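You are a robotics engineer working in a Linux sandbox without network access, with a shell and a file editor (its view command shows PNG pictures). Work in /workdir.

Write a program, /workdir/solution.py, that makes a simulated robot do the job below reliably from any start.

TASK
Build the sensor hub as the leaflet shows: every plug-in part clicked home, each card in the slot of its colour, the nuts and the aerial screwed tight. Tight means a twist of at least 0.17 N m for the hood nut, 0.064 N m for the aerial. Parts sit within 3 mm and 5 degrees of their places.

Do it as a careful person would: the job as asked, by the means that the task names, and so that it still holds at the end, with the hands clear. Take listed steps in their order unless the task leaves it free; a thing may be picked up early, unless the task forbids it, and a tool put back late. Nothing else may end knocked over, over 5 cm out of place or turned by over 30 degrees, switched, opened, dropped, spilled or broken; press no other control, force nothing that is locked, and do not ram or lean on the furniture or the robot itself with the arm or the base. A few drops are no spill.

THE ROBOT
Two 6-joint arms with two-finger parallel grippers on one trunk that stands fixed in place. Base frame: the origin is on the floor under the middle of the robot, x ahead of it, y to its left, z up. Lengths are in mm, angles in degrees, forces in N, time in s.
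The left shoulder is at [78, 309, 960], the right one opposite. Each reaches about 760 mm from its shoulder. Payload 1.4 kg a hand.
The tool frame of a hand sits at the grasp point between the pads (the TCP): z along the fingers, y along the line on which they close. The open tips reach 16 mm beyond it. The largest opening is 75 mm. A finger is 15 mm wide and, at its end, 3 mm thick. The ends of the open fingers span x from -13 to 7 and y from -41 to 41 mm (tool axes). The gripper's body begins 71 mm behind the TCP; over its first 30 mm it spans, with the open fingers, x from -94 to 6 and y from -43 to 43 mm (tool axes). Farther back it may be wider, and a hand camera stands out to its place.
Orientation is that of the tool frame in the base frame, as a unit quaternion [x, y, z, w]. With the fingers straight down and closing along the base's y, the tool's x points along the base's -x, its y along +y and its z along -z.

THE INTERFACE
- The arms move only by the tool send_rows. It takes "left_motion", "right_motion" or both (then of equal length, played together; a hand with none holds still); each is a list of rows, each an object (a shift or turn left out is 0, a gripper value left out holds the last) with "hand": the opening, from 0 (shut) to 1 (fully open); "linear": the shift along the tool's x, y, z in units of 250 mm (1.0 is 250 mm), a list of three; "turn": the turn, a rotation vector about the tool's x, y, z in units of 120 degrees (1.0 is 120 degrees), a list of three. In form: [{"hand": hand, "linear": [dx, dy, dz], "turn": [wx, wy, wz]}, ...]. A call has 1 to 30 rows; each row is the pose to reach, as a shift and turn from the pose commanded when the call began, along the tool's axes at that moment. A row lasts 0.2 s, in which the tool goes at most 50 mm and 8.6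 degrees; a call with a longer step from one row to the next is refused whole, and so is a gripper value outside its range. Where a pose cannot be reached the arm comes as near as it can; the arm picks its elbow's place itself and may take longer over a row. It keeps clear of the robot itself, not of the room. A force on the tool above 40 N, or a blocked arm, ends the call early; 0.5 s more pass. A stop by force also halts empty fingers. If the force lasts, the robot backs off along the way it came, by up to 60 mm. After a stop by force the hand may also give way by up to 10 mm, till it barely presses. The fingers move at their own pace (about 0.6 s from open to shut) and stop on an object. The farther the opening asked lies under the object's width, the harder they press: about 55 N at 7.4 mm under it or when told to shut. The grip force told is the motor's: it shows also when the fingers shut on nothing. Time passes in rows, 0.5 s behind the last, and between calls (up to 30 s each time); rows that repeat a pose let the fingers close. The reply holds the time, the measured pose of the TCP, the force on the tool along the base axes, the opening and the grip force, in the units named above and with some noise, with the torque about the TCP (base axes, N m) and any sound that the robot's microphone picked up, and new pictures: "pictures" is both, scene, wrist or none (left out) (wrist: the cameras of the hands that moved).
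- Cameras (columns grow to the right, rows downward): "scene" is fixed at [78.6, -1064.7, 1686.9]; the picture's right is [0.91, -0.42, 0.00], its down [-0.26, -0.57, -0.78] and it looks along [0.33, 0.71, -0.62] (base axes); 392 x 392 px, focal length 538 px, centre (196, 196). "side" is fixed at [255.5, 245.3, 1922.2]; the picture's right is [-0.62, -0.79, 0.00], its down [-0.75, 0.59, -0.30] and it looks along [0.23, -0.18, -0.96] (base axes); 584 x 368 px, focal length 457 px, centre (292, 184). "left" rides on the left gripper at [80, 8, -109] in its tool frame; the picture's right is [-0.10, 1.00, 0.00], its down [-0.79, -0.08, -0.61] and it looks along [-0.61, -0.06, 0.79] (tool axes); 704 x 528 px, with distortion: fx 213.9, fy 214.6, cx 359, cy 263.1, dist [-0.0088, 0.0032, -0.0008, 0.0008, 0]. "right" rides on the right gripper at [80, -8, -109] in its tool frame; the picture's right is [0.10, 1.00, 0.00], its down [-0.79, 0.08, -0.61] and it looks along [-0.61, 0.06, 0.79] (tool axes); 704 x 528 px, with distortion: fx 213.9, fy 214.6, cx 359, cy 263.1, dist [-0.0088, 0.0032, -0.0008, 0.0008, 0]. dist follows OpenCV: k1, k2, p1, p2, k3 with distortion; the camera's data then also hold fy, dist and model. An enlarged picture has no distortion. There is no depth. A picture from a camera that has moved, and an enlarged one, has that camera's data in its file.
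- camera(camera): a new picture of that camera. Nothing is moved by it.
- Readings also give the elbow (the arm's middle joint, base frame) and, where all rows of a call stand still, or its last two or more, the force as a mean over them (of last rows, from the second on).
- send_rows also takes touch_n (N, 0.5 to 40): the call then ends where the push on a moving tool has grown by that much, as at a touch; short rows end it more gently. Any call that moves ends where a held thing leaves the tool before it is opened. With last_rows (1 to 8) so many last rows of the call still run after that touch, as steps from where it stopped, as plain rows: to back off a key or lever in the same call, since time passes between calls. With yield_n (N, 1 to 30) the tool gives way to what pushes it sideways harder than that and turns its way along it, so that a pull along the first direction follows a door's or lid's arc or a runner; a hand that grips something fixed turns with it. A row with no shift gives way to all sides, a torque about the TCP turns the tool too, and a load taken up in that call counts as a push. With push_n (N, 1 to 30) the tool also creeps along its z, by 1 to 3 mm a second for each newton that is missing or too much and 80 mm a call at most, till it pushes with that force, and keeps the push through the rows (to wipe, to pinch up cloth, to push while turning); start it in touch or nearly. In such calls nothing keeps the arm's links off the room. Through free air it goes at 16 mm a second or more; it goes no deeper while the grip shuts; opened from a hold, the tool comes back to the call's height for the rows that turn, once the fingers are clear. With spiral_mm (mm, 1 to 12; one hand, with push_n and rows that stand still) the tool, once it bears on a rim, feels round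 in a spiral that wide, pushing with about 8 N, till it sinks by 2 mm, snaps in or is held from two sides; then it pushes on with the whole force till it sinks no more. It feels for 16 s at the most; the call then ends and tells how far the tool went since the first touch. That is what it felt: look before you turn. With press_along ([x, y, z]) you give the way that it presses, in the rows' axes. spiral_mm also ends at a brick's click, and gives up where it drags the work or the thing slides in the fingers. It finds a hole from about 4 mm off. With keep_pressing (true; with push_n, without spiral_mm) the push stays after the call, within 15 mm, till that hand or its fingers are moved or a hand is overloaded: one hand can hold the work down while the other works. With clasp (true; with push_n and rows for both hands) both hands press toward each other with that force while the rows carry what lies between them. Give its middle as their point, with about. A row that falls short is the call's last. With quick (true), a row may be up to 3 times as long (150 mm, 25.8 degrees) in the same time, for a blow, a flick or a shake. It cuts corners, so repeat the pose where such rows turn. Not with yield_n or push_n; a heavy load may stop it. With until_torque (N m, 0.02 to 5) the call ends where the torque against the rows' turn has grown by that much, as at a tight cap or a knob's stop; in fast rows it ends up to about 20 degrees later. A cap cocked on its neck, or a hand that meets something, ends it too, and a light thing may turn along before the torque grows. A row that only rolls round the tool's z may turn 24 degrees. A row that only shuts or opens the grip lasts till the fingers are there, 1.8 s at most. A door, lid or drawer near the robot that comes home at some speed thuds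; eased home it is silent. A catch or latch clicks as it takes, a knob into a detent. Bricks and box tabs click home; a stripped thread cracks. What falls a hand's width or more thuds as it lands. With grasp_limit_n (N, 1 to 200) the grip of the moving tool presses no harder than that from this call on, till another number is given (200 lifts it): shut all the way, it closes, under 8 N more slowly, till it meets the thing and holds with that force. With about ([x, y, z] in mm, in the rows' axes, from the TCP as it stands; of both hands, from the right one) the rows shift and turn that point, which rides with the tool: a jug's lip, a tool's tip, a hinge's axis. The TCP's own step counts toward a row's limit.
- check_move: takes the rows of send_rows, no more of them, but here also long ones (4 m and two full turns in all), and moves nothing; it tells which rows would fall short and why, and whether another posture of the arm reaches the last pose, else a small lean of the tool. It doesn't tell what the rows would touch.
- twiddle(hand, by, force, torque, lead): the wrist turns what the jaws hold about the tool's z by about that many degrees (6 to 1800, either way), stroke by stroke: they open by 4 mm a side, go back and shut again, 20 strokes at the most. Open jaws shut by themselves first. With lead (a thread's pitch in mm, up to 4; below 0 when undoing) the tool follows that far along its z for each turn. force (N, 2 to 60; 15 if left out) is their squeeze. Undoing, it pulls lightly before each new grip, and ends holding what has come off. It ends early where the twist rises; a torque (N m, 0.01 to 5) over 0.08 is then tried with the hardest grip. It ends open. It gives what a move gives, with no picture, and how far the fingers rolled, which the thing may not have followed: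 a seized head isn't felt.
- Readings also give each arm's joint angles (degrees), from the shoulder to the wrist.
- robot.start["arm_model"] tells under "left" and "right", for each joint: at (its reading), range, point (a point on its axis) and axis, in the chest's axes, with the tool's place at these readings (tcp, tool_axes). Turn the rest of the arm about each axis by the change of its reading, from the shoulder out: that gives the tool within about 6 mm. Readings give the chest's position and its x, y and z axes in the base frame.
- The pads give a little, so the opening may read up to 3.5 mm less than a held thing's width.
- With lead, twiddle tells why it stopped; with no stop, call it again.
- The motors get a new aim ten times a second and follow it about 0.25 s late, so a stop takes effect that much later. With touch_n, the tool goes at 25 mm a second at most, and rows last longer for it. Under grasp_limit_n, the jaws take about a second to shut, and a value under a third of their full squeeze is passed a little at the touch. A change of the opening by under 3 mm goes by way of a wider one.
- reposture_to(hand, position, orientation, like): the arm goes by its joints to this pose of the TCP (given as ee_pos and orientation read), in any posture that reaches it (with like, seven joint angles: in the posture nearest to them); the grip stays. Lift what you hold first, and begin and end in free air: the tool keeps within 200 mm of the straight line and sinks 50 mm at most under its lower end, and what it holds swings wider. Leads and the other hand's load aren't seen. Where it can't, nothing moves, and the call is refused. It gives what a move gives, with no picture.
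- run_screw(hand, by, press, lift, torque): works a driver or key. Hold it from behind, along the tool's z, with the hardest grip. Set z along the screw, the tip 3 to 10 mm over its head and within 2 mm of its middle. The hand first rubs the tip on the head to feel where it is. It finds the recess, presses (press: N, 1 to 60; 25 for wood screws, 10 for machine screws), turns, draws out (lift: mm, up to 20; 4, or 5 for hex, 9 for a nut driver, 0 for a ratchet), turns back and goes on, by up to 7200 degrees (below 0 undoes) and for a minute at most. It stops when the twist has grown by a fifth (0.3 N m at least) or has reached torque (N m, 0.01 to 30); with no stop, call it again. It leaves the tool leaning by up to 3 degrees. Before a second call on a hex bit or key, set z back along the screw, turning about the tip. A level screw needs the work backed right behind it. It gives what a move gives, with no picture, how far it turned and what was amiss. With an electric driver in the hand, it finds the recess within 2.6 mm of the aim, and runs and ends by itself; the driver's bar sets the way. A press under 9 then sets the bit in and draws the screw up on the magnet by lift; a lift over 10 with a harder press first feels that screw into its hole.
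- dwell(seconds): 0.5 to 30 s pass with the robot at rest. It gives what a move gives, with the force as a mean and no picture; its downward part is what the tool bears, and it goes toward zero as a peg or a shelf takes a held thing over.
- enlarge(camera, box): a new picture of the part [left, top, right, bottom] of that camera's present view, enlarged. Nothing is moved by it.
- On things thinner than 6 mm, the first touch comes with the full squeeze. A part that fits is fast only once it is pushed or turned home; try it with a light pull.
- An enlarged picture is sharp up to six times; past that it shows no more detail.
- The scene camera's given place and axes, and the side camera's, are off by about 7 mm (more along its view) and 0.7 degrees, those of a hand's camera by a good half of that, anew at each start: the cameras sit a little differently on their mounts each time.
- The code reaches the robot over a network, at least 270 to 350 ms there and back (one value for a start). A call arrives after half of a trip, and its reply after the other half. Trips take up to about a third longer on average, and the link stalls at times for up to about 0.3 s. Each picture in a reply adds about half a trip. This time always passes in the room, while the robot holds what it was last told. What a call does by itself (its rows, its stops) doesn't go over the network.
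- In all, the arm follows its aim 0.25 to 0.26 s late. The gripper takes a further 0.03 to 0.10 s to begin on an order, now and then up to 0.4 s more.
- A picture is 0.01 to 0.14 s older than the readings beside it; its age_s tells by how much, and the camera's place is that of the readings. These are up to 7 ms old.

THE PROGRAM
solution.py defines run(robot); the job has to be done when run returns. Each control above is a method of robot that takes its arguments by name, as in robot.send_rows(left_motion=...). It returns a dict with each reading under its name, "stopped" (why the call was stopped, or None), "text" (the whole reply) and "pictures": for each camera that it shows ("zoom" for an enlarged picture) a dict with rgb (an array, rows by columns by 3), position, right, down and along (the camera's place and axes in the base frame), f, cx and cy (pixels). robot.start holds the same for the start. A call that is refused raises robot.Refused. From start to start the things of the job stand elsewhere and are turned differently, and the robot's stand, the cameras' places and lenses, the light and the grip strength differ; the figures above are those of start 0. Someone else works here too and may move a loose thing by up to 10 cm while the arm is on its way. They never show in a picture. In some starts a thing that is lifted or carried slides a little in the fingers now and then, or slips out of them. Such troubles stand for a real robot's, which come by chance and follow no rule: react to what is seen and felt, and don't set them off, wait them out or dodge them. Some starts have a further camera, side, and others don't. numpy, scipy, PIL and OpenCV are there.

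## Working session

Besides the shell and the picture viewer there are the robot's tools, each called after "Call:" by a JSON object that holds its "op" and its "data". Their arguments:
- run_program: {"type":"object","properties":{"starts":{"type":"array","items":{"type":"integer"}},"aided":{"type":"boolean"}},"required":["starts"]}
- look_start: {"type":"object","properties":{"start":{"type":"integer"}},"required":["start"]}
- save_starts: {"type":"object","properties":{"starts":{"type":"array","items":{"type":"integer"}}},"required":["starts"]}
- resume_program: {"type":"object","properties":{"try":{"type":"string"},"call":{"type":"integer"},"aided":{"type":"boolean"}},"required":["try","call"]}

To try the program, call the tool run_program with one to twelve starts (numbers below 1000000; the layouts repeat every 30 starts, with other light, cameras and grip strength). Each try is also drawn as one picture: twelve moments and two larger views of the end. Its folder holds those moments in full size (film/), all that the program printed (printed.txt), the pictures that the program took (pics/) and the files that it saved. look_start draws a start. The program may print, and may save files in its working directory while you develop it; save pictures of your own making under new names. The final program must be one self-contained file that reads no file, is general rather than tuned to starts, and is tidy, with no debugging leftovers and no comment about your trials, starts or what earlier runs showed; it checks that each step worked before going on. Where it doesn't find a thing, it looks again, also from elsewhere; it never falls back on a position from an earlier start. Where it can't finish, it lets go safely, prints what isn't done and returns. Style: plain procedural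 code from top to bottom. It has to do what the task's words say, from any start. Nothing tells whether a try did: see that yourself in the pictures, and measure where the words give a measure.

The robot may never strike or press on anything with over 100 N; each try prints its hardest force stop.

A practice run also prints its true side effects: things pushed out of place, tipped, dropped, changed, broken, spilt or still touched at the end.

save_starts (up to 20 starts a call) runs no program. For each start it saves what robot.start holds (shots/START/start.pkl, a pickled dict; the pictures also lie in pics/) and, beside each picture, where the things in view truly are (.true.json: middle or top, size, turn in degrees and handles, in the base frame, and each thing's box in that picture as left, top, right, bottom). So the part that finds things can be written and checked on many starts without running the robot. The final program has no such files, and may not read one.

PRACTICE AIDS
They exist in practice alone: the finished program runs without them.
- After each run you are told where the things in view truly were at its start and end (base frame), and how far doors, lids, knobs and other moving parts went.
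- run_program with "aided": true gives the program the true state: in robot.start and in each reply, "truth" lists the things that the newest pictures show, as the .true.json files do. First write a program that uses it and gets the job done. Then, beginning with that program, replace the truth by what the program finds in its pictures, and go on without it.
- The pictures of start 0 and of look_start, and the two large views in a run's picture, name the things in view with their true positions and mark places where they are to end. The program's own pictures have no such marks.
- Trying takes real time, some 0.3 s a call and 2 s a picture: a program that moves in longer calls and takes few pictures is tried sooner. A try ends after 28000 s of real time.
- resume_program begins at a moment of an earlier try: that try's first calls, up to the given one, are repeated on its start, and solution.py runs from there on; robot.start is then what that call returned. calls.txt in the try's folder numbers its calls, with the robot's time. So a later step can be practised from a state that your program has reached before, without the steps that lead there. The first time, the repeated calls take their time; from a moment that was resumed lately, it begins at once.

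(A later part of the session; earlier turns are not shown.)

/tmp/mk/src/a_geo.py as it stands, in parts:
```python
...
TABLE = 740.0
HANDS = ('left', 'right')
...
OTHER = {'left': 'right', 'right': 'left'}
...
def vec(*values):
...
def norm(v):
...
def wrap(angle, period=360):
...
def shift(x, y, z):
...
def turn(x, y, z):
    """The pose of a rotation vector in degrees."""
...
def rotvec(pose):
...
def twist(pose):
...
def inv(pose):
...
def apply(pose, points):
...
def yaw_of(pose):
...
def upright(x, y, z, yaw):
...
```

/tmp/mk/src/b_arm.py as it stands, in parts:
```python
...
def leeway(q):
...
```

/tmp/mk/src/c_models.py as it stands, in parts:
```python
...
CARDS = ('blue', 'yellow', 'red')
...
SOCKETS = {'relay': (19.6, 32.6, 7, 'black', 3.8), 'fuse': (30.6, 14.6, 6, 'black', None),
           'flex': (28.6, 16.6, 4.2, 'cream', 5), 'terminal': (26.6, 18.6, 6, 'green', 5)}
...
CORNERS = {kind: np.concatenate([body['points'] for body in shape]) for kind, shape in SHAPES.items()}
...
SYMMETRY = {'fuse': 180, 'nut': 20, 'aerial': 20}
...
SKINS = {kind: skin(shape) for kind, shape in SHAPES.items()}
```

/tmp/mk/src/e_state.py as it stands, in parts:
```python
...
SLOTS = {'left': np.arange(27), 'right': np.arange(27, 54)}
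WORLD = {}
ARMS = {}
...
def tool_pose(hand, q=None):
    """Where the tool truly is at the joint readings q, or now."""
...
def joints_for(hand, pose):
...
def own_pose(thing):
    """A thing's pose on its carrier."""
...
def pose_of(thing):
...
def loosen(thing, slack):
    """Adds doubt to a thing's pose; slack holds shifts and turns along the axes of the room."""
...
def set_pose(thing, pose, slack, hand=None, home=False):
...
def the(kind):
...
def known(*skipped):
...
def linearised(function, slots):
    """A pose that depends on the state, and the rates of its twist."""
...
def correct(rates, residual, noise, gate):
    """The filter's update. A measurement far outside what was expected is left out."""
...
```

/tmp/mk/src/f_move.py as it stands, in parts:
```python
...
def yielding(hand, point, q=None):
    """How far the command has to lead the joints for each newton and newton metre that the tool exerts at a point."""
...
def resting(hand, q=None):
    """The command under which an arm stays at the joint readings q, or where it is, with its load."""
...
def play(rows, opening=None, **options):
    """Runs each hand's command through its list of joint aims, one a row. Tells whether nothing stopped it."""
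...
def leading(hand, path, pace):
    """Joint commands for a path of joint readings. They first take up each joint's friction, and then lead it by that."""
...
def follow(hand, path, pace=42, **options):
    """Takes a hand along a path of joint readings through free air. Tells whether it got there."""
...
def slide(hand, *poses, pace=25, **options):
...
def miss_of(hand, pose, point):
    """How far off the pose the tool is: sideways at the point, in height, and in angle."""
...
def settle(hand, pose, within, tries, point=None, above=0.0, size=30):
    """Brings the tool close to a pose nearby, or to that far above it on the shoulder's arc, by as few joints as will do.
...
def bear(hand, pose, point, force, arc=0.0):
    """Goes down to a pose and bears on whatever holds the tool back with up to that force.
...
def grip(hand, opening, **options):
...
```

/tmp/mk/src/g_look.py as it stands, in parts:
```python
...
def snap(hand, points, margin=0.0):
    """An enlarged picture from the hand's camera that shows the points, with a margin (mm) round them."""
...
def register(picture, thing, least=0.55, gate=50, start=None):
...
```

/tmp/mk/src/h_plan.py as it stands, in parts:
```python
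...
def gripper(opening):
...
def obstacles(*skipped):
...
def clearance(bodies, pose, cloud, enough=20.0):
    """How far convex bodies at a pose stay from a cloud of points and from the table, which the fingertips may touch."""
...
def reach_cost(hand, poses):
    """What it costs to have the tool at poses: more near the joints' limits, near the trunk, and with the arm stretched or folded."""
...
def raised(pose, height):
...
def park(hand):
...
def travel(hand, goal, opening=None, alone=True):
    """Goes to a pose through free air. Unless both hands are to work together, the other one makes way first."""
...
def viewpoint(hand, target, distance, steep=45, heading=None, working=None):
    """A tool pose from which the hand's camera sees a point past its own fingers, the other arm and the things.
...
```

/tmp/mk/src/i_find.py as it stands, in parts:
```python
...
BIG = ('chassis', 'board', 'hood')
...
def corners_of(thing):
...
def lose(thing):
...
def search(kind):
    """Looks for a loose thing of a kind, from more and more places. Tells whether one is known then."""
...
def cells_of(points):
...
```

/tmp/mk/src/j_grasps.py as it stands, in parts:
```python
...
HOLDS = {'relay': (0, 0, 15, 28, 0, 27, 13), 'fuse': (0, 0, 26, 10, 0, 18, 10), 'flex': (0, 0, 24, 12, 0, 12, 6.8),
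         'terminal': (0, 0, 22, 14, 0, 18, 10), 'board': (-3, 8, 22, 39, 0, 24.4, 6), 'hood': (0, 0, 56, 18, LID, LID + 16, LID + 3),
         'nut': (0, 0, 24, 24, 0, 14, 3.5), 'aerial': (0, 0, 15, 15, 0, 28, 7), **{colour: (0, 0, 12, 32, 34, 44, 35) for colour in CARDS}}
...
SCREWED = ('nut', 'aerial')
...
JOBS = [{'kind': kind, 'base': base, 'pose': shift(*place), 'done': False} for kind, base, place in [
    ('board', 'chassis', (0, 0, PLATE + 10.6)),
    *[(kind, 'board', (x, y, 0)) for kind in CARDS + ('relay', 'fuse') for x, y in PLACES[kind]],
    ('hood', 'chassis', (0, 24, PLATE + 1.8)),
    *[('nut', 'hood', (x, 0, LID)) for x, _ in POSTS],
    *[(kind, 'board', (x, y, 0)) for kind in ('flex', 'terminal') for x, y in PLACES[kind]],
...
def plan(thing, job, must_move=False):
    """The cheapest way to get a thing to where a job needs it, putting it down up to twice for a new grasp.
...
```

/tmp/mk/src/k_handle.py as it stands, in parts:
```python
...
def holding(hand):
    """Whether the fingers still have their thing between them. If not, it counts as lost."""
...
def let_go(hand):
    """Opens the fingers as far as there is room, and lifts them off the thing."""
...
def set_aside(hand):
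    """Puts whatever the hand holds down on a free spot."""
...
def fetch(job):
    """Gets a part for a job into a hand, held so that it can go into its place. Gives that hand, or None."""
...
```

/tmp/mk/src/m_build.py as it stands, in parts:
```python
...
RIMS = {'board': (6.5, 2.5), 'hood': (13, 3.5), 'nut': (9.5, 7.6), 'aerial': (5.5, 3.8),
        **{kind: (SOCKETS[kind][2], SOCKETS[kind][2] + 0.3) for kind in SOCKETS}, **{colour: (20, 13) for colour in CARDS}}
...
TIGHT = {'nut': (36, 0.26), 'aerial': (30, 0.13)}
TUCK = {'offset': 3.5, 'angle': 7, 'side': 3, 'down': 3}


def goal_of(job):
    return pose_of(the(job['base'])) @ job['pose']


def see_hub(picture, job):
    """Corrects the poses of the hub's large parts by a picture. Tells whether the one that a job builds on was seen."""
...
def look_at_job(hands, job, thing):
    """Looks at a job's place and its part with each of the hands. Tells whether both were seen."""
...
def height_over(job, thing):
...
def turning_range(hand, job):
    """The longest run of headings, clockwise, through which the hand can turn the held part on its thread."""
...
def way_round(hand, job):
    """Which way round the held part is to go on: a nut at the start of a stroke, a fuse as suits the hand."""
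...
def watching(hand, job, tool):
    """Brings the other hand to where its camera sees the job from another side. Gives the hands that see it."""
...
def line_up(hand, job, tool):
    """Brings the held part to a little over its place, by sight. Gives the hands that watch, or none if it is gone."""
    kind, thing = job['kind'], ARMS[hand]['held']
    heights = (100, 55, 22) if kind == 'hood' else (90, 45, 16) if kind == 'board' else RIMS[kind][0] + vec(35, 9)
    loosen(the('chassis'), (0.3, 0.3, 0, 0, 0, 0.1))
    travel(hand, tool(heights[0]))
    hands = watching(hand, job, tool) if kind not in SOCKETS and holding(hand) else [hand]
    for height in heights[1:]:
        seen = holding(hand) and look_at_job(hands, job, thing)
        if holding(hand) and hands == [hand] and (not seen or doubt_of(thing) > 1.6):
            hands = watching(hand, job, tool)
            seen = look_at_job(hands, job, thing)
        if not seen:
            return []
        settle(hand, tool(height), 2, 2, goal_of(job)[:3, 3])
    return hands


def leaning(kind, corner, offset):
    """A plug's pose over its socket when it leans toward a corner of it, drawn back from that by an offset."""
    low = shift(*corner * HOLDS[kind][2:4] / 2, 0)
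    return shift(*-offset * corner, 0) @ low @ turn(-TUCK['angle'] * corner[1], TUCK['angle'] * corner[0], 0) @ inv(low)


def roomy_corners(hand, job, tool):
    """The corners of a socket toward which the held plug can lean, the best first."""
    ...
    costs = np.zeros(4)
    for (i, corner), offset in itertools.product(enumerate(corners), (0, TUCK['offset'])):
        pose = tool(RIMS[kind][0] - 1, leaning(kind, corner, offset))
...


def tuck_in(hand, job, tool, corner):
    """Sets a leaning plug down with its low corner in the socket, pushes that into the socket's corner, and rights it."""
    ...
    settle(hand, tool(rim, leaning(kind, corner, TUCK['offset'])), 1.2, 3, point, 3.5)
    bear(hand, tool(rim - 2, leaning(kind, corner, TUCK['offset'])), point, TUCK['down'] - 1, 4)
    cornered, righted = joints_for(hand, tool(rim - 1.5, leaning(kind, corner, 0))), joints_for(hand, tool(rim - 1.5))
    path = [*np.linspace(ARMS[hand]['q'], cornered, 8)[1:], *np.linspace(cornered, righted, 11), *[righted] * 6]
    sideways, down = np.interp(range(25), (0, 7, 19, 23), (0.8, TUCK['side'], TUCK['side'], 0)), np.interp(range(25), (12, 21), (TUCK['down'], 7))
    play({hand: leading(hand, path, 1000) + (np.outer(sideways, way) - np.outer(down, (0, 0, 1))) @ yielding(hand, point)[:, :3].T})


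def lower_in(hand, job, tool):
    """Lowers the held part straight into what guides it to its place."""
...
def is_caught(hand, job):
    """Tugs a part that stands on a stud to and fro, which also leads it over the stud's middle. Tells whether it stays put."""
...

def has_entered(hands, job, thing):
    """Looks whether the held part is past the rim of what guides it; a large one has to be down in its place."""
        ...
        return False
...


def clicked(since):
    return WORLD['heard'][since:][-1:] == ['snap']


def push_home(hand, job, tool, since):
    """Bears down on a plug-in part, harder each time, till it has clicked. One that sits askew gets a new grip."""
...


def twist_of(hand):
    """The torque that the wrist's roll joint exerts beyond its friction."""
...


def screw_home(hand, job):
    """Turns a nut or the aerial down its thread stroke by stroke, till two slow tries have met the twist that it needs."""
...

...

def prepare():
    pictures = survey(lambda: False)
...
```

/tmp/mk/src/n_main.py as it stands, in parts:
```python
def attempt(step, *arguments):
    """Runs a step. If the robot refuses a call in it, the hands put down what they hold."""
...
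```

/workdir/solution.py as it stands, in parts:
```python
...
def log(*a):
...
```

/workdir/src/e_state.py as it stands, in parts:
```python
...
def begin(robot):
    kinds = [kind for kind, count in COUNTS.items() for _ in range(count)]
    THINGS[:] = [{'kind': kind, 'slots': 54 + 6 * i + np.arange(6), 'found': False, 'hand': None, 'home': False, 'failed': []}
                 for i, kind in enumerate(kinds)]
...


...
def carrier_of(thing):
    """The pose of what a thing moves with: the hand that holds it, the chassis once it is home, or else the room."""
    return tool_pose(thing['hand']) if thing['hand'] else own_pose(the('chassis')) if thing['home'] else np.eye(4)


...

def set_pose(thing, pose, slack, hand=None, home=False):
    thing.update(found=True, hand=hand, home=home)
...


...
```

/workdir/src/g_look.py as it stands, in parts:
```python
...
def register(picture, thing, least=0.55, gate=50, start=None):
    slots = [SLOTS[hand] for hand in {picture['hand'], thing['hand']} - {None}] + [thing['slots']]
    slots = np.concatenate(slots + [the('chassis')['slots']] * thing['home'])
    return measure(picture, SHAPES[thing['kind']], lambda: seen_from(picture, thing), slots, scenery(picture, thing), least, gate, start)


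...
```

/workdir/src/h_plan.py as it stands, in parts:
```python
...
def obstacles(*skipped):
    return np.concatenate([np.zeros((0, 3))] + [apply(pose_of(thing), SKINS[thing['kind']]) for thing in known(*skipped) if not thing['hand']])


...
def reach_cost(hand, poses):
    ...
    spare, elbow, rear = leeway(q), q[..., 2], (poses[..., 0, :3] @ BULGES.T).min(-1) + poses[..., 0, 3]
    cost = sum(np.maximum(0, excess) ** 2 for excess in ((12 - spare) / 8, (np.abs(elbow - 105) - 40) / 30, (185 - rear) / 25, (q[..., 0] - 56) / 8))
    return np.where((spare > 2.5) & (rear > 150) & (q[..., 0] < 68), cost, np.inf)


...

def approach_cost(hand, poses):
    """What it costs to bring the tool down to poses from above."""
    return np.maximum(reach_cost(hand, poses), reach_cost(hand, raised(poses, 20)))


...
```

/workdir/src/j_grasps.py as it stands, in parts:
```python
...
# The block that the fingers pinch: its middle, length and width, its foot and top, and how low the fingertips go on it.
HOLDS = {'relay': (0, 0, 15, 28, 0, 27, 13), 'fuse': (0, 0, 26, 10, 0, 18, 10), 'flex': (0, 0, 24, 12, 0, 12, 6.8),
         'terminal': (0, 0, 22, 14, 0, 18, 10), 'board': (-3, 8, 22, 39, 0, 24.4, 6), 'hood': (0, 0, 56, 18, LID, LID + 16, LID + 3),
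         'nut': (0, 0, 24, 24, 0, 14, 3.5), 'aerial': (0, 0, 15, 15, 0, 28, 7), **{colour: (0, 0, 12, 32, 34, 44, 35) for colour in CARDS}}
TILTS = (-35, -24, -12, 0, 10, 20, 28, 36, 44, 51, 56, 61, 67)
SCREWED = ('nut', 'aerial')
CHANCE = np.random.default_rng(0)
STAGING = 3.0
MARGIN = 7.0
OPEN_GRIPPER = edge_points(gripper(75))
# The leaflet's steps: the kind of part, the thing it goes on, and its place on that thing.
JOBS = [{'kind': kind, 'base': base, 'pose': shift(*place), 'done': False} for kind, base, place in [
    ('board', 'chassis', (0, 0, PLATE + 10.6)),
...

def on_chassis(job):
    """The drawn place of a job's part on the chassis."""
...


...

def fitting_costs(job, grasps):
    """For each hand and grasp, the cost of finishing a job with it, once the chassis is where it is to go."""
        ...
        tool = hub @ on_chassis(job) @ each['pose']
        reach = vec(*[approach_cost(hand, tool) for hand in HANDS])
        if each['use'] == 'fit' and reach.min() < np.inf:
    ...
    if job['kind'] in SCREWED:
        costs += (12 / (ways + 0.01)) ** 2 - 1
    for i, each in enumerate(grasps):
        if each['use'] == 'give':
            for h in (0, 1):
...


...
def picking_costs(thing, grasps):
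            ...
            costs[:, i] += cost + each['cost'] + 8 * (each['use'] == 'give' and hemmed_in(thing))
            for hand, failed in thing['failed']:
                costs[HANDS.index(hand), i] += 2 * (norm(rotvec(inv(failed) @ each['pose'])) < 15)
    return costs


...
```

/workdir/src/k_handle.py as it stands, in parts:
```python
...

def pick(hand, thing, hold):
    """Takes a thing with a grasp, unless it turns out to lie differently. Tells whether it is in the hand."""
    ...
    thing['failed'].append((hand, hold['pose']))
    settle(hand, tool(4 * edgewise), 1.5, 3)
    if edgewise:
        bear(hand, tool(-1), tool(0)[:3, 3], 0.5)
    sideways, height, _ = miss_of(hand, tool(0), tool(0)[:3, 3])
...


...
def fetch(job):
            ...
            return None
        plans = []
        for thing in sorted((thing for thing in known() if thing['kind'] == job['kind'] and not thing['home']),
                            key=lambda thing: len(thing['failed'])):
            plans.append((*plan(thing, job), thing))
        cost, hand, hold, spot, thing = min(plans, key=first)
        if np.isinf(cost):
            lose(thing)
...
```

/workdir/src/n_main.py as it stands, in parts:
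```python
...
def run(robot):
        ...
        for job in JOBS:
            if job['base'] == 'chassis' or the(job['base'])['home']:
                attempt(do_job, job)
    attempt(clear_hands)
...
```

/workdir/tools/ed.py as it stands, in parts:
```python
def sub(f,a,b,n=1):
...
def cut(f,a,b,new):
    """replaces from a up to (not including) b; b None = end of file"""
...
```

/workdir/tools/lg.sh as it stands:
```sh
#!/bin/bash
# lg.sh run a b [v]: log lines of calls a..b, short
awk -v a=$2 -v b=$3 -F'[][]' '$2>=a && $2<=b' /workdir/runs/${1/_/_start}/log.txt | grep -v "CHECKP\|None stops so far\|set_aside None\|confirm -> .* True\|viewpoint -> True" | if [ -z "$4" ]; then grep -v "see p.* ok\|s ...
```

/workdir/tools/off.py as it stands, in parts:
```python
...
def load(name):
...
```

```bash
cd /workdir; export OMP_NUM_THREADS=1 OPENBLAS_NUM_THREADS=1; cat runs/02[0-5]*/log.txt | grep -E "heard" | sed -E 's/^\[[0-9]+\] +> //' | cut -c1-90 | sed -E 's/row [0-9]+/row N/' | sort | uniq -c | sort -rn | head; grep -n "heard: pop" runs/02[0-5]*/log.txt | cut -d: -f1,3 | sed 's/runs.//; s/.log.txt//' | cut -c1-22 | tr '\n' ' '; echo; W=120 tools/lg.sh 025_212 444 512 | grep -v -E "see p|settle|bear"; W=120 tools/lg.sh 024_75 350 420 | grep -v -E "see p|settle|bear"
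```

```text
     80 send_rows None heard: snap
      5 send_rows None heard: snap | stops so far: 1, the hardest at 40 N
      4 send_rows None heard: snap | stops so far: 3, the hardest at 40 N
      3 send_rows None heard: pop
      2 send_rows stopped in row N (left hand): the force on the tool passed its limit at 40 N (t
      2 send_rows None heard: snap | stops so far: 3
      2 send_rows None heard: snap | stops so far: 1
      1 send_rows stopped in row N (right hand): the force on the tool passed its limit at 40 N (
      1 send_rows None heard: thud | stops so far: 7, the hardest at 46 N
      1 send_rows None heard: thud
020_start90:[358]    > 020_start96:[332]    > 024_start62:[373]    > 025_start212:[496]     
[445] t936 tuck_in [-1 -1] from [-1.7 -0.1 15.2 0.2 0.3 0.2]
[448] t950 tuck_in -> [-3.4 -2 0.4 -0.7 1.3 -0.1] F[-0 -1 4]
[450] t950 has_entered -> terminal True [-1.9 -0.5 -0 -0.8 1.6 -0.1]
[457] t969 push_home -> False [-1.2 0.6 -1 -0.2 0.6 0.3]
[460] t971 tuck_in [1 -1] from [-6.4 -1.6 5.3 -0.5 -0.7 0.2]
[464] t989 tuck_in -> [-1.1 -6.3 3.3 -1.4 0.7 0.7] F[-1 0 7]
[466] t989 has_entered -> terminal False [-5 -1.4 4.6 -1.7 0.2 -0.7]
[469] t995 tuck_in [-1 -1] from [9.6 2.9 8.6 -2.5 0.1 -0.1]
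[473] t1012 tuck_in -> [-5.4 -3.5 2.8 -0.4 0.9 -1.5] F[-0 2 5]
[475] t1012 has_entered -> terminal False [-4.8 -3.6 3.3 -0.8 1.1 -1.2]
[478] t1017 tuck_in [1 -1] from [-9.3 -1.7 9.7 -1 0.4 0.4]
[483] t1036 tuck_in -> [-2.1 -1.6 2.4 -0.4 0.9 0 ] F[-1 -2 4]
[485] t1036 has_entered -> terminal True [-1.2 -3.9 0.3 -0.3 0.7 -0.7]
[492] t1056 push_home -> False [-0.3 -2.4 -0.4 -0.5 0.2 -0.2]
[495] t1058 tuck_in [1 -1] from [-29 -3.9 6.5 -1.8 -1.9 -2.1]
[496] > send_rows None heard: pop
[500] t1076 tuck_in -> [11.2 -18.9 -6.4 -3.8 -1.8 -0.9] F[-0 -0 -0]
[502] t1076 has_entered -> terminal False [31.7 -25.5 -4.1 -3.7 -4.9 -2.5]
[505] t1082 tuck_in [-1 1] from [34.1 -26.4 14.1 -3.8 -6.8 -2.4]
[509] t1097 tuck_in -> [-5.2 -0.1 4.5 -0.3 0.8 0.5] F[-0 1 8]
[511] t1097 has_entered -> terminal False [2.7 -0.8 5.6 -0.1 0.1 1.4]
[352] t785 line_up -> ['left', 'right'] [-0.4 -1.1 12.2 -0.1 0.6 -179.8] q[42 59 56 59 95 41]
[354] t785 tuck_in [-1 -1] from [-0.5 -0.3 11.1 -0.1 2 -180 ]
[358] t801 tuck_in -> [-1.2 -0.7 -0.1 0 0.4 179.8] F[-2 2 4]
[360] t801 has_entered -> fuse False [-1.6 -12.4 12.9 -2 -13.8 178.7]
[363] t806 tuck_in [-1 -1] from [-0.8 -10.2 21.6 -2.8 -27.1 176.9]
[367] t823 tuck_in -> [-5.1 -11.6 21.4 6.7 6.4 -179.5] F[2 -2 17]
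[369] t823 has_entered -> fuse False [-1.6 -8.7 11.4 7.2 -17.4 -178.4]
[372] t828 tuck_in [-1 1] from [-0.9 -0.9 4.4 7 -16.6 -177.9]
[378] t845 tuck_in -> [-0.2 0.9 0.4 0.6 -0.7 179.7] F[-3 3 4]
[380] t845 has_entered -> fuse True [-0.1 0.6 0.7 1.6 -1.8 179.8]
[387] t864 push_home -> False [1.5 -0.7 -0.8 -0.3 0 180 ]
[390] t866 tuck_in [-1 -1] from [3.1 1.7 4.7 -1.5 15.7 -178.9]
[395] t885 tuck_in -> [0.8 -1.2 3.2 1.2 1.2 -179.6] F[2 -2 10]
[397] t885 has_entered -> fuse True [-0.4 -0.4 2.4 2.5 -6.8 -179.3]
[402] t902 push_home -> False [1.9 1.6 2.2 0.1 1.3 -179.7]
[405] t904 tuck_in [-1 -1] from [-0.3 0.1 9.5 -2.7 -0.7 -179.3]
[410] t921 tuck_in -> [1.9 0.1 -0.3 0.5 -0.2 -180 ] F[3 -2 7]
[412] t921 has_entered -> fuse True [0.2 1.2 -1.3 0.6 2.2 -179.7]
[419] t942 push_home -> False [0.5 0.3 -1.3 -0.1 0.4 -179.6]
```

```bash
cd /workdir; python3 - <<'E'
import re,glob,numpy as np
v=[];fl=[]
for f in sorted(glob.glob('/workdir/runs/02[345]_start*/log.txt')):
    st=None; run=f.split('/')[3][2:].replace('_start','_'); last=None
    for l in open(f):
        if m:=re.search(r'pick (\w+) (\w+) (\w+) w(\d+) open\d+ tilt(-?\d+)',l): st=m.groups()
        if m:=re.search(r'settle -> \[(.*?)\]',l): last=float(m[1].split()[1])
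        if st and st[2]=='give' and (m:=re.search(r'bear -> \[(.*?)\] F\[(.*?)\]',l)): v.append((run,st[0][0],int(st[4]),float(m[1].split()[1])-.5,float(m[2].split()[2])))
        if st and st[1]=='flex' and st[3]=='12' and (m:=re.search(r'close_on -> \w+ width ([\d.]+)',l)): fl.append(f'{run}{st[0][0]}t{st[4]}:{last:+.1f}w{m[1]}')
        if 'pick ->' in l: st=None
print(' '.join(f'{r}{h}t{t}:{z:.1f}F{F:.0f}' for r,h,t,z,F in v)); print(np.mean([x[3] for x in v]),np.std([x[3] for x in v])); print(*fl)
E
```

```text
3_71lt1:-1.1F2 3_71lt10:-0.5F3 3_71lt1:0.1F4 3_73lt1:2.7F4 3_73lt21:0.7F2 3_73lt1:2.1F4 3_73lt20:1.2F1 3_77lt2:0.1F3 3_77lt1:0.9F8 3_77rt27:0.5F1 3_77lt1:0.0F6 3_77lt0:-0.5F4 3_79lt0:0.8F4 3_79lt1:1.7F0 3_79lt28:1.3F8 4_75lt1:5.3F7 5_181lt1:-1.2F0 5_181lt27:-1.2F3 5_181rt2:2.3F3 5_181rt10:2.7F5 5_181rt1:3.5F5 5_181rt14:5.0F4 5_190lt0:0.9F5 5_195lt1:3.3F6 5_195lt9:2.8F11 5_195lt10:3.4F6 5_195lt0:4.5F4 5_249lt27:2.8F4 5_249lt44:1.5F4
1.572413793103448 1.7828486604354974
3_120lt0:+1.0w11.1 3_126rt0:-0.3w10.9 3_127rt0:-0.3w10.9 3_70rt36:-1.0w10.7 3_70lt0:-0.5w10.9 3_70lt0:-0.8w10.9 3_70rt0:+1.9w11.0 3_70rt10:+0.6w10.6 3_71rt0:+0.8w10.9 3_72rt10:-1.0w10.8 3_72rt10:+0.8w11.1 3_72rt0:+0.8w11.0 3_72rt0:-0.2w11.0 3_76rt0:+0.1w10.9 3_78lt0:-0.8w10.9 3_79lt0:+0.1w13.2 3_79rt0:-0.4w10.7 4_168rt0:+0.9w10.8 4_168rt10:-0.4w11.0 4_169rt28:-3.5w10.3 4_169lt0:-0.5w13.1 4_169rt0:+0.4w10.8 4_62rt0:-0.4w10.8 4_62rt0:+0.2w11.0 4_62lt0:+0.4w11.0 4_62lt0:-0.2w11.0 4_74rt0:+0.3w13.1 5_212rt0:+0.4w13.1 5_212lt0:+0.8w10.6 5_212lt0:+0.6w13.0 5_212rt0:+0.8w10.8 5_212rt0:-1.7w13.1 5_214lt0:+1.0w10.9 5_214lt0:+0.1w10.9 5_214rt10:-2.1w10.9 5_214lt0:-0.0w11.0 5_214rt0:+1.0w10.8 5_218rt0:-0.3w11.2 5_218rt0:+0.2w11.6 5_218rt0:-0.5w11.1 5_218rt28:-0.1w10.7 5_218rt0:+1.3w13.1 5_218rt0:+0.4w10.8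 5_249lt0:+1.2w13.0 5_252rt20:-2.4w11.2 5_256rt0:-0.3w11.0
```

```bash
cd /workdir; python3 - <<'E'
import re,glob,pickle,numpy as np
npick=0
for f in sorted(glob.glob('/workdir/runs/0[12][0-9]_start*/log.txt')):
    run=f.split('/')[3][1:].replace('_start','_'); last=''; lastn=0; screw=False; c=None; kind=''
    if run<'18': continue
    for l in open(f):
        n=int(re.match(r'\[(\d+)\]',l)[1]) if l[0]=='[' else 0
        if m:=re.search(r't\d+ pick (\w+) (\w+) (\w+)',l): kind=m[2]+':'+m[3]
        if 'pick -> True' in l: npick+=1
        if m:=re.search(r't\d+ +(pick|line_up|put_down|hand_over|screw_home|tuck_in|close_on|do_job|drag|lower_in|push_home)( ->)?',l): last=m[1]+('>' if m[2] else ''); lastn=n
        if 'left the tool' in l and last!='screw_home':
            h='left' if '(left' in l else 'right'
            try: c=c or pickle.load(open(f.replace('log.txt','calls.pkl'),'rb')); p=np.round(c[n-1][2][h+'_ee_pos']).astype(int)
            except Exception: p=''
            print(run,n,kind,last,n-lastn,p,'thud' if 'thud' in l else '')
print(npick,'picks')
E
```

```text
20_61 184 board:fit put_down 6 [559 164 827] 
20_61 242 board:fit pick> 1 [605 428 802] 
23_120 349 nut:fit line_up> 86 [447 126 844] 
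23_125 253 nut:fit line_up> 65 [436 105 844] 
23_125 366 nut:fit line_up> 68 [ 441 -134  843] 
23_125 374 nut:fit line_up> 76 [ 458 -118  844] 
23_125 381 nut:fit line_up> 83 [ 456 -113  846] 
23_125 388 nut:fit line_up> 90 [ 451 -102  843] 
23_125 403 nut:fit line_up> 105 [ 452 -130  844] 
23_125 411 nut:fit line_up> 113 [ 457 -114  846] 
23_125 426 nut:fit line_up> 128 [ 456 -117  846] 
23_125 434 nut:fit line_up> 136 [ 454 -105  845] 
23_125 441 nut:fit line_up> 143 [ 414 -119  851] 
23_126 261 nut:fit line_up> 70 [442 127 842] 
23_126 268 nut:fit line_up> 77 [448 130 842] 
23_126 276 nut:fit line_up> 85 [433 123 842] 
23_126 410 nut:fit line_up> 65 [ 432 -117  842] 
23_126 417 nut:fit line_up> 72 [449 -87 841] 
23_126 424 nut:fit line_up> 79 [451 -88 842] 
23_126 431 nut:fit line_up> 86 [443 -86 841] 
23_126 439 nut:fit line_up> 94 [ 446 -110  844] 
23_126 446 nut:fit line_up> 101 [450 -99 843] 
23_126 453 nut:fit line_up> 108 [447 -86 843] 
23_126 460 nut:fit line_up> 115 [452 -89 842] 
23_126 467 nut:fit line_up> 122 [437 -81 841] 
23_126 474 nut:fit line_up> 129 [ 452 -101  844] 
23_127 298 nut:fit line_up> 63 [ 451 -117  843] 
23_127 306 nut:fit line_up> 71 [465 -96 846] 
23_127 313 nut:fit line_up> 78 [458 -85 842] 
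23_127 320 nut:fit line_up> 85 [460 -88 842] 
23_127 327 nut:fit line_up> 92 [ 462 -106  844] 
23_127 335 nut:fit line_up> 100 [ 464 -104  844] 
23_127 342 nut:fit line_up> 107 [463 -92 842] 
23_127 349 nut:fit line_up> 114 [463 -92 843] 
23_127 357 nut:fit line_up> 122 [463 -90 842] 
23_127 364 nut:fit line_up> 129 [462 -94 844] 
23_127 463 aerial:fit line_up> 83 [461 -51 852] 
23_127 470 aerial:fit line_up> 90 [461 -43 852] 
23_79 135 nut:rough put_down 1 [ 555 -145  835] 
25_181 485 yellow:carry put_down 1 [298 564 818] 
25_195 378 fuse:fit pick 1 [ 418 -382  908] 
590 picks
```

```bash
cd /workdir; rm -rf /tmp/src025; cp -r src /tmp/src025; cat src/a_geo.py | sed -n 1,91p | grep -n "^def \|^[A-Z]" | cut -c1-110; cat > /tmp/e1.py <<'E'
exec(open('/workdir/tools/ed.py').read())
sub('e_state','''the hand that holds it, the chassis once it is home, or else the room."""
    return tool_pose(thing['hand']) if thing['hand'] else own_pose(the('chassis')) if thing['home'] else np.eye(4)''',
'''the hand that holds it, the thing on which it is home, or else the room."""
    return tool_pose(thing['hand']) if thing['hand'] else pose_of(thing['home']) if thing['home'] else np.eye(4)''')
sub('e_state',"def set_pose(thing, pose, slack, hand=None, home=False):","def set_pose(thing, pose, slack, hand=None, home=None):")
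sub('e_state',"'hand': None, 'home': False,","'hand': None, 'home': None,")
sub('e_state',"[the('chassis')['slots']] * thing['home'])","[the('chassis')['slots']] * bool(thing['home']))")
sub('i_find',"hand=None, home=False)","hand=None, home=None)")
sub('h_plan','''    return np.concatenate([np.zeros((0, 3))] + [apply(pose_of(thing), SKINS[thing['kind']]) for thing in known(*skipped) if not thing['hand']])''',
'''    resting = [thing for thing in known(*skipped) if not thing['hand'] and not (thing['home'] and thing['home']['hand'])]
    return np.concatenate([np.zeros((0, 3))] + [apply(pose_of(thing), SKINS[thing['kind']]) for thing in resting])''')
sub('h_plan','''    cost = sum(np.maximum(0, excess) ** 2 for excess in ((12 - spare) / 8, (np.abs(elbow - 105) - 40) / 30, (185 - rear) / 25, (q[..., 0] - 56) / 8))
''','''    excesses = (12 - spare) / 8, (np.abs(elbow - 105) - 40) / 30, (52 - elbow) / 9, (185 - rear) / 25, (q[..., 0] - 56) / 8
    cost = sum(np.maximum(0, excess) ** 2 for excess in excesses)
''')
sub('h_plan','''def approach_cost(hand, poses):
    """What it costs to bring the tool down to poses from above."""
    return np.maximum(reach_cost(hand, poses), reach_cost(hand, raised(poses, 20)))''',
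'''def approach_cost(hand, poses, height=20):
    """What it costs to bring the tool down to poses from a height above them."""
    return np.maximum(reach_cost(hand, poses), reach_cost(hand, raised(poses, height)))''')
sub('j_grasps',"'fuse': (0, 0, 26, 10, 0, 18, 10), 'flex': (0, 0, 24, 12, 0, 12, 6.8),\n         'terminal': (0, 0, 22, 14, 0, 18, 10),","'fuse': (0, 0, 26, 10, 0, 18, 11), 'flex': (0, 0, 24, 12, 0, 12, 7.2),\n         'terminal': (0, 0, 22, 14, 0, 18, 11),")
sub('j_grasps',"SCREWED = ('nut', 'aerial')\n","SCREWED = ('nut', 'aerial')\n# From how high a part has to come straight down to its place.\nHEADROOM = {kind: 80 if kind == 'hood' else 70 if kind == 'board' else 45 if kind in CARDS else 20 for kind in HOLDS}\n")
sub('j_grasps',"'done': False} for kind","'done': False, 'failed': []} for kind")
sub('j_grasps',"reach = vec(*[approach_cost(hand, tool) for hand in HANDS])","reach = vec(*[approach_cost(hand, tool, HEADROOM[job['kind']]) for hand in HANDS])")
sub('j_grasps','''        costs += (12 / (ways + 0.01)) ** 2 - 1
''','''        costs += (12 / (ways + 0.01)) ** 2 - 1
    costs += setbacks(job['failed'], grasps)
''')
sub('j_grasps','''def fitting_costs(job, grasps):''','''def setbacks(failures, grasps):
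    """For each hand and grasp, a cost for the times that one like it has failed."""
    costs, poses = np.zeros((2, len(grasps))), np.array([each['pose'] for each in grasps])
    for hand, failed in failures:
        costs[HANDS.index(hand)] += 2 * (np.linalg.norm(twist(inv(failed) @ poses)[:, 3:], axis=1) < 15)
    return costs


def fitting_costs(job, grasps):''')
sub('j_grasps','''            for hand, failed in thing['failed']:
                costs[HANDS.index(hand), i] += 2 * (norm(rotvec(inv(failed) @ each['pose'])) < 15)
    return costs''','''    return costs + setbacks(thing['failed'], grasps)''')
sub('k_handle','''def pick(hand, thing, hold):''','''def feel_bench(hand, pose):
    """If there is room, goes on from a pose till the open fingers touch the bench, which tells how high the tool truly is."""
    tips = np.array([(x, side * ARMS[hand]['width'] / 2, 16) for x in (-7, 6) for side in (-1, 1)])
    points = apply(pose, tips)
    lowest, drop = np.argmin(points[:, 2]), points[:, 2].min() - TABLE
    if drop > 16 or not WORLD['bench'][cells_of(points)].all() or clearance(gripper(ARMS[hand]['width']), raised(pose, -drop), obstacles(), 3) < 2:
        return False
    if bear(hand, raised(pose, -drop - 5), points[lowest], 0.5):
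        tip, rates = linearised(lambda: tool_pose(hand) @ shift(*tips[lowest]), SLOTS[hand])
        correct(tip[2:3, :3] @ rates[:3], vec(TABLE - 0.7 - tip[2, 3]), np.full((1, 1), 0.8 ** 2), 12)
    return True


def pick(hand, thing, hold):''')
sub('k_handle','''    settle(hand, tool(4 * edgewise), 1.5, 3)
    if edgewise:
        bear(''','''    if not edgewise:
        feel_bench(hand, tool(0))
    settle(hand, tool(4 * edgewise), 1.5, 3)
    if edgewise and (hemmed or not feel_bench(hand, tool(0))):
        bear(''')
sub('k_handle','''        plans = []
        for thing in sorted((thing for thing in known() if thing['kind'] == job['kind'] and not thing['home']),
                            key=lambda thing: len(thing['failed'])):
            plans.append((*plan(thing, job), thing))
        cost, hand, hold, spot, thing = min(plans, key=first)
''','''        loose = [thing for thing in known() if thing['kind'] == job['kind'] and not thing['home']]
        in_place = [thing for thing in loose if norm((pose_of(thing) - goal_of(job))[:3, 3]) < 20]
        cost, hand, hold, spot, thing = min(((*plan(thing, job), thing) for thing in in_place or loose), key=first)
''')
sub('m_build','''def goal_of(job):
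    return pose_of(the(job['base'])) @ job['pose']


''','')
sub('j_grasps','''def on_chassis(job):''','''def goal_of(job):
    return pose_of(the(job['base'])) @ job['pose']


def on_chassis(job):''')
sub('m_build','''    loosen(the('chassis'), (0.3, 0.3, 0, 0, 0, 0.1))
    travel(''','''    if min(leeway(joints_for(hand, tool(height))) for height in (0, HEADROOM[kind])) < -1:
        return []
    loosen(the('chassis'), (0.3, 0.3, 0, 0, 0, 0.1))
    travel(''')
sub('m_build','''        settle(hand, tool(height), 2, 2, goal_of(job)[:3, 3])
''','''        settle(hand, tool(height), 2, 2, goal_of(job)[:3, 3])
        if miss_of(hand, tool(height), pose_of(thing)[:3, 3])[0] > 10:
            return []
''')
sub('m_build',"Gives the hands that watch, or none if it is gone.","Gives the hands that watch, or none if that fails.")
sub('m_build','''*[righted] * 6]
    sideways, down = np.interp(range(25), (0, 7, 19, 23), (0.8, TUCK['side'], TUCK['side'], 0)), np.interp(range(25), (12, 21), (TUCK['down'], 7))
''','''*[righted] * 11]
    sideways, down = np.interp(range(30), (0, 7, 19, 22), (0.8, 3, 3, 0)), np.interp(range(30), (12, 20, 25, 28), (3, 7, 7, 1))
''')
sub('m_build',"TUCK = {'offset': 3.5, 'angle': 7, 'side': 3, 'down': 3}\n","# How far a plug leans when it is set into its socket, and how far it is then drawn back from the socket's corner.\nLEAN = 7\nSETBACK = 3.5\n")
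s=open('/workdir/src/m_build.py').read().replace("TUCK['offset']","SETBACK").replace("TUCK['angle']","LEAN").replace("TUCK['down'] - 1","2"); open('/workdir/src/m_build.py','w').write(s)
cut('m_build','def has_entered(','def clicked(','''def is_in_place(job, thing):
    """Whether a part is past the rim of what guides it; a large one has to be down in its place."""
    kind, (rim, past) = job['kind'], RIMS[job['kind']]
    points = CORNERS[kind] * (1, 1, 0) * (kind in BIG)
    off = apply(inv(goal_of(job)) @ pose_of(thing), points) - points
    height, aside = off[:, 2].max(), np.linalg.norm(off[:, :2], axis=1).max()
    return height < past and aside < 2 + min(rim - height, 7) / 2


def has_entered(hands, job, thing):
    loosen(thing, (1, 1, 2, 1, 1, 1) if job['kind'] in BIG else (0.3, 0.3, 0.4, 0.5, 0.5, 0.5))
    return (look_at_job(hands, job, thing) or job['kind'] not in BIG) and is_in_place(job, thing)


''')
cut('m_build','def push_home(','def twist_of(','''def grip_anew(hand):
    """Lets a part settle in its socket and takes it again a little higher up. Tells whether the fingers have it."""
    arm, thing = ARMS[hand], ARMS[hand]['held']
    pose = pose_of(thing)
    play({hand: [resting(hand)] * 3}, arm['width'] + 6)
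    slide(hand, raised(tool_pose(hand), 2 + (pose @ arm['hold']['pose'] - tool_pose(hand))[2, 3]), pace=6)
    grip(hand, 0)
    set_pose(thing, pose, (1, 1, 1.5, 3, 3, 1), hand)
    return abs(arm['width'] + 1 - arm['hold']['width']) < 3


def push_home(hand, job, tool, since):
    """Bears down on a plug-in part, harder each time, till it has clicked.

    While the board lies loose, one that is all the way down counts without a click: a pull would lift the board."""
    thing, give = ARMS[hand]['held'], -yielding(hand, goal_of(job)[:3, 3])[:, 2]
    for force in (18, 24, 29):
        if force > 18 and not clicked(since) and height_over(job, thing) < min(RIMS[job['kind']][0] - 1.5, 8) and not grip_anew(hand):
            let_go(hand)
            break
        if not clicked(since):
            rest = resting(hand, joints_for(hand, tool(0)))
            play({hand: [rest + give * part for part in [*np.linspace(6, force, 7), force, force, *np.linspace(force, 2, 5)]]})
    return clicked(since) or (not the('hood')['home'] and height_over(job, thing) < 2)


''')
cut('m_build','def screw_home(','def prepare(','''def stays_on(hand):
    """Pulls lightly at the held part. Tells whether its thread holds it."""
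    here = tool_pose(hand)
    play({hand: leading(hand, [joints_for(hand, raised(here, 8))], 4)})
    rise = (tool_pose(hand) - here)[2, 3]
    play({hand: [resting(hand)] * 2})
    return rise < 4.5


def screw_home(hand, job):
    """Turns a nut or the aerial down its thread stroke by stroke, till two slow tries have met the twist that it needs."""
    thing, (squeeze, wanted), point = ARMS[hand]['held'], TIGHT[job['kind']], goal_of(job)[:3, 3]
    angles, hold, width = turning_range(hand, job), inv(own_pose(thing)), ARMS[hand]['width']
    if len(angles) < 13:
        return False

    def stroke(height, sweep, step=20):
        return [joints_for(hand, goal_of(job) @ upright(0, 0, height, angles[0] - angle) @ hold) for angle in np.linspace(0, sweep, int(sweep / step) + 2)]

    def pressing(path, pace):
        aims = leading(hand, path, pace)
        return {hand: aims[:1] + list(aims[1:] - 1.5 * yielding(hand, point)[:, 2])}

    def resists():
        for q in stroke(height, 55, 8)[1:]:
            if not play(pressing([q], 18)) or twist_of(hand) > wanted:
                return ARMS[hand]['synced']
        return False
    park(OTHER[hand])
    height, sweep, stiff, tight, turned = height_over(job, thing), np.ptp(angles), False, 0, 0
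    for _ in range(2 * int(3000 / sweep) + 6):
        grip(hand, 0, grasp_limit_n=squeeze)
        if abs(ARMS[hand]['width'] - width) > 4:
            grip(hand, width + 10, grasp_limit_n=200)
            let_go(hand)
            lose(thing)
            return False
        if stiff:
            stiff = resists()
            tight += stiff
        else:
            stiff = not play(pressing(stroke(height, sweep)[1:], 130), quick=True, until_torque=wanted) or twist_of(hand) > wanted
            if not turned and not stays_on(hand):
                grip(hand, 0, grasp_limit_n=200)
                return False
            turned += sweep
        if tight == 2 or turned > 4000:
            break
        grip(hand, width + 26)
        height, back = 1.5, (angles[0] - yaw_of(inv(goal_of(job)) @ pose_of(thing)) + 30) % 360 - 30
        follow(hand, stroke(9, max(back, 0))[::-1], 130, quick=True)
        settle(hand, tool_pose(hand, stroke(height, 0)[0]), 1.5, 3)
    grip(hand, width + 10, grasp_limit_n=200)
    if not tight:
        print(f"The {job['kind']} turns on and on, and may not be tight.")
    return True


def set_home(job, thing):
    kind, turned = job['kind'], yaw_of(inv(goal_of(job)) @ pose_of(thing))
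    slack = (0.5, 0.5, 0.3, 0.1, 0.1, 0.2) if kind in BIG else (0.3, 0.3, 0.5, 1, 1, 1)
    set_pose(thing, goal_of(job) @ turn(0, 0, turned - wrap(turned, SYMMETRY.get(kind, 360))), slack, home=the(job['base']))
    job['done'] = True


def fit_in(hand, job):
    """Puts the held part in its place, and lets go of it once it is home."""
    thing, kind, way = ARMS[hand]['held'], job['kind'], way_round(hand, job)

    def tool(height, lean=np.eye(4)):
        return goal_of(job) @ shift(0, 0, height) @ lean @ way @ inv(own_pose(thing))
    job['failed'].append((hand, ARMS[hand]['hold']['pose']))
    hands = line_up(hand, job, tool)
    for number in range(6):
        since = len(WORLD['heard'])
        if number == 1 and hands == [hand]:
            hands = watching(hand, job, tool)
        if not (hands and holding(hand) and look_at_job(hands, job, thing)):
            return
        if kind in SOCKETS:
            corners = roomy_corners(hand, job, tool)
            tuck_in(hand, job, tool, corners[number % len(corners)])
        else:
            lower_in(hand, job, tool)
        if clicked(since) or ((kind not in SCREWED or is_caught(hand, job)) and has_entered(hands, job, thing)):
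            if kind in BIG or (screw_home(hand, job) if kind in SCREWED else push_home(hand, job, tool, since)):
                job['failed'].pop()
                if thing['hand']:
                    let_go(hand)
                return set_home(job, thing)
        if not holding(hand):
            return
        slide(hand, raised(tool_pose(hand), max(4, RIMS[kind][0] + 9 - height_over(job, thing))), pace=12)
        if kind in SCREWED:
            hands = line_up(hand, job, tool) if abs(yaw_of(inv(tool(0)) @ tool_pose(hand))) > 30 else hands


def check_board():
    """Looks from two sides whether the board still sits on its pins, and puts it back if it does not."""
    job, board, seen = JOBS[0], the('board'), False
    if not job['done'] or the('hood')['home']:
        return
    set_pose(board, pose_of(board), (3, 3, 3, 2, 2, 2))
    for hand in HANDS:
        if (view := viewpoint(hand, goal_of(job)[:3, 3], 300)) is not None:
            travel(hand, view, 75)
            loosen(the('chassis'), (2, 2, 0, 0, 0, 1))
            picture = snap(hand, corners_of(the('chassis')), 15)
            seen |= register(picture, the('chassis')) & register(picture, board)
    if seen and is_in_place(job, board):
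        return set_home(job, board)
    job['done'] = False
    do_job(job)


def do_job(job):
    """Fetches a part and fits it, with several tries. The board is checked before it is covered, and after a setback on it."""
    for number in range(5):
        if not job['done'] and (job['kind'] == 'hood' or (number and job['base'] == 'board')):
            check_board()
        hand = fetch(job) if not job['done'] and (job['base'] == 'chassis' or the(job['base'])['home']) else None
        if hand is None:
            break
        fit_in(hand, job)
        set_aside(hand)


''')
sub('n_main','''            if job['base'] == 'chassis' or the(job['base'])['home']:
                attempt(do_job, job)''','''            attempt(do_job, job)''')
E
python3 /tmp/e1.py; cat tools/ed.py; grep -n "home'\]\|home=" src/*.py | cut -c1-150
```

```text
10:TABLE = 740.0
11:HANDS = ('left', 'right')
12:SIDE = {'left': 1, 'right': -1}
13:OTHER = {'left': 'right', 'right': 'left'}
18:def vec(*values):
22:def first(items):
26:def norm(v):
30:def unit(v):
34:def wrap(angle, period=360):
38:def shift(x, y, z):
44:def turn(x, y, z):
51:def frame(place, axes):
57:def rotvec(pose):
61:def twist(pose):
65:def from_twist(v):
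69:def inv(pose):
73:def apply(pose, points):
77:def yaw_of(pose):
81:def lean_of(pose):
85:def upright(x, y, z, yaw):
89:def pointing(yaw, tilt=0.0):
def sub(f,a,b,n=1):
    f='/workdir/'+f; s=open(f).read(); assert a in s,(f,a); open(f,'w').write(s.replace(a,b) if n==0 else s.replace(a,b,n))
def cut(f,a,b,new):
    """replaces from a up to (not including) b; b None = end of file"""
    f='/workdir/'+f; s=open(f).read(); i=s.index(a); j=len(s) if b is None else s.index(b,i+1); open(f,'w').write(s[:i]+new+s[j:])
src/e_state.py:83:    return tool_pose(thing['hand']) if thing['hand'] else own_pose(the('chassis')) if thing['home'] else np.eye(4)
src/e_state.py:105:def set_pose(thing, pose, slack, hand=None, home=False):
src/e_state.py:106:    thing.update(found=True, hand=hand, home=home)
src/g_look.py:53:    slots = np.concatenate(slots + [the('chassis')['slots']] * thing['home'])
src/i_find.py:214:        if thing['kind'] not in BIG and not thing['home'] and not thing['hand'] and shows_bare(picture, colours, thing):
src/i_find.py:250:    thing.update(found=False, hand=None, home=False)
src/i_find.py:285:        return any(thing['found'] and not thing['home'] for thing in things_of(kind))
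src/j_grasps.py:85:        cloud = np.concatenate([cloud, obstacles(*[thing for thing in THINGS if thing['home'] or thing['kind'] in ('chassis', job['
src/j_grasps.py:135:    return [other for other in known() if thing['kind'] in BIG and not thing['hand'] and not other['home'] and other['kind'] not i
src/k_handle.py:171:    return [other for other in known(thing, the('chassis')) if not other['home'] and (near & footprints([corners_of(other)])).any(
src/k_handle.py:204:        for thing in sorted((thing for thing in known() if thing['kind'] == job['kind'] and not thing['home']),
src/m_build.py:19:    seen = {kind: register(picture, the(kind)) for kind in BIG[::-1] if kind == 'chassis' or the(kind)['home']}
src/m_build.py:225:            return set_pose(thing, goal_of(job) @ turn(0, 0, turned - wrap(turned, SYMMETRY.get(kind, 360))), slack, home=True)
src/n_main.py:27:            if job['base'] == 'chassis' or the(job['base'])['home']:Traceback (most recent call last):
  File "/tmp/e1.py", line 2, in <module>
    sub('e_state','''the hand that holds it, the chassis once it is home, or else the room."""
    ~~~^^^^^^^^^^^^^^^^^^^^^^^^^^^^^^^^^^^^^^^^^^^^^^^^^^^^^^^^^^^^^^^^^^^^^^^^^^^^^^^^^^^^^^^
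        return tool_pose(thing['hand']) if thing['hand'] else own_pose(the('chassis')) if thing['home'] else np.eye(4)''',
        ^^^^^^^^^^^^^^^^^^^^^^^^^^^^^^^^^^^^^^^^^^^^^^^^^^^^^^^^^^^^^^^^^^^^^^^^^^^^^^^^^^^^^^^^^^^^^^^^^^^^^^^^^^^^^^^^^^
    '''the hand that holds it, the thing on which it is home, or else the room."""
    ^^^^^^^^^^^^^^^^^^^^^^^^^^^^^^^^^^^^^^^^^^^^^^^^^^^^^^^^^^^^^^^^^^^^^^^^^^^^^^
        return tool_pose(thing['hand']) if thing['hand'] else pose_of(thing['home']) if thing['home'] else np.eye(4)''')
        ^^^^^^^^^^^^^^^^^^^^^^^^^^^^^^^^^^^^^^^^^^^^^^^^^^^^^^^^^^^^^^^^^^^^^^^^^^^^^^^^^^^^^^^^^^^^^^^^^^^^^^^^^^^^^^^^
  File "<string>", line 2, in sub
FileNotFoundError: [Errno 2] No such file or directory: '/workdir/e_state'
```

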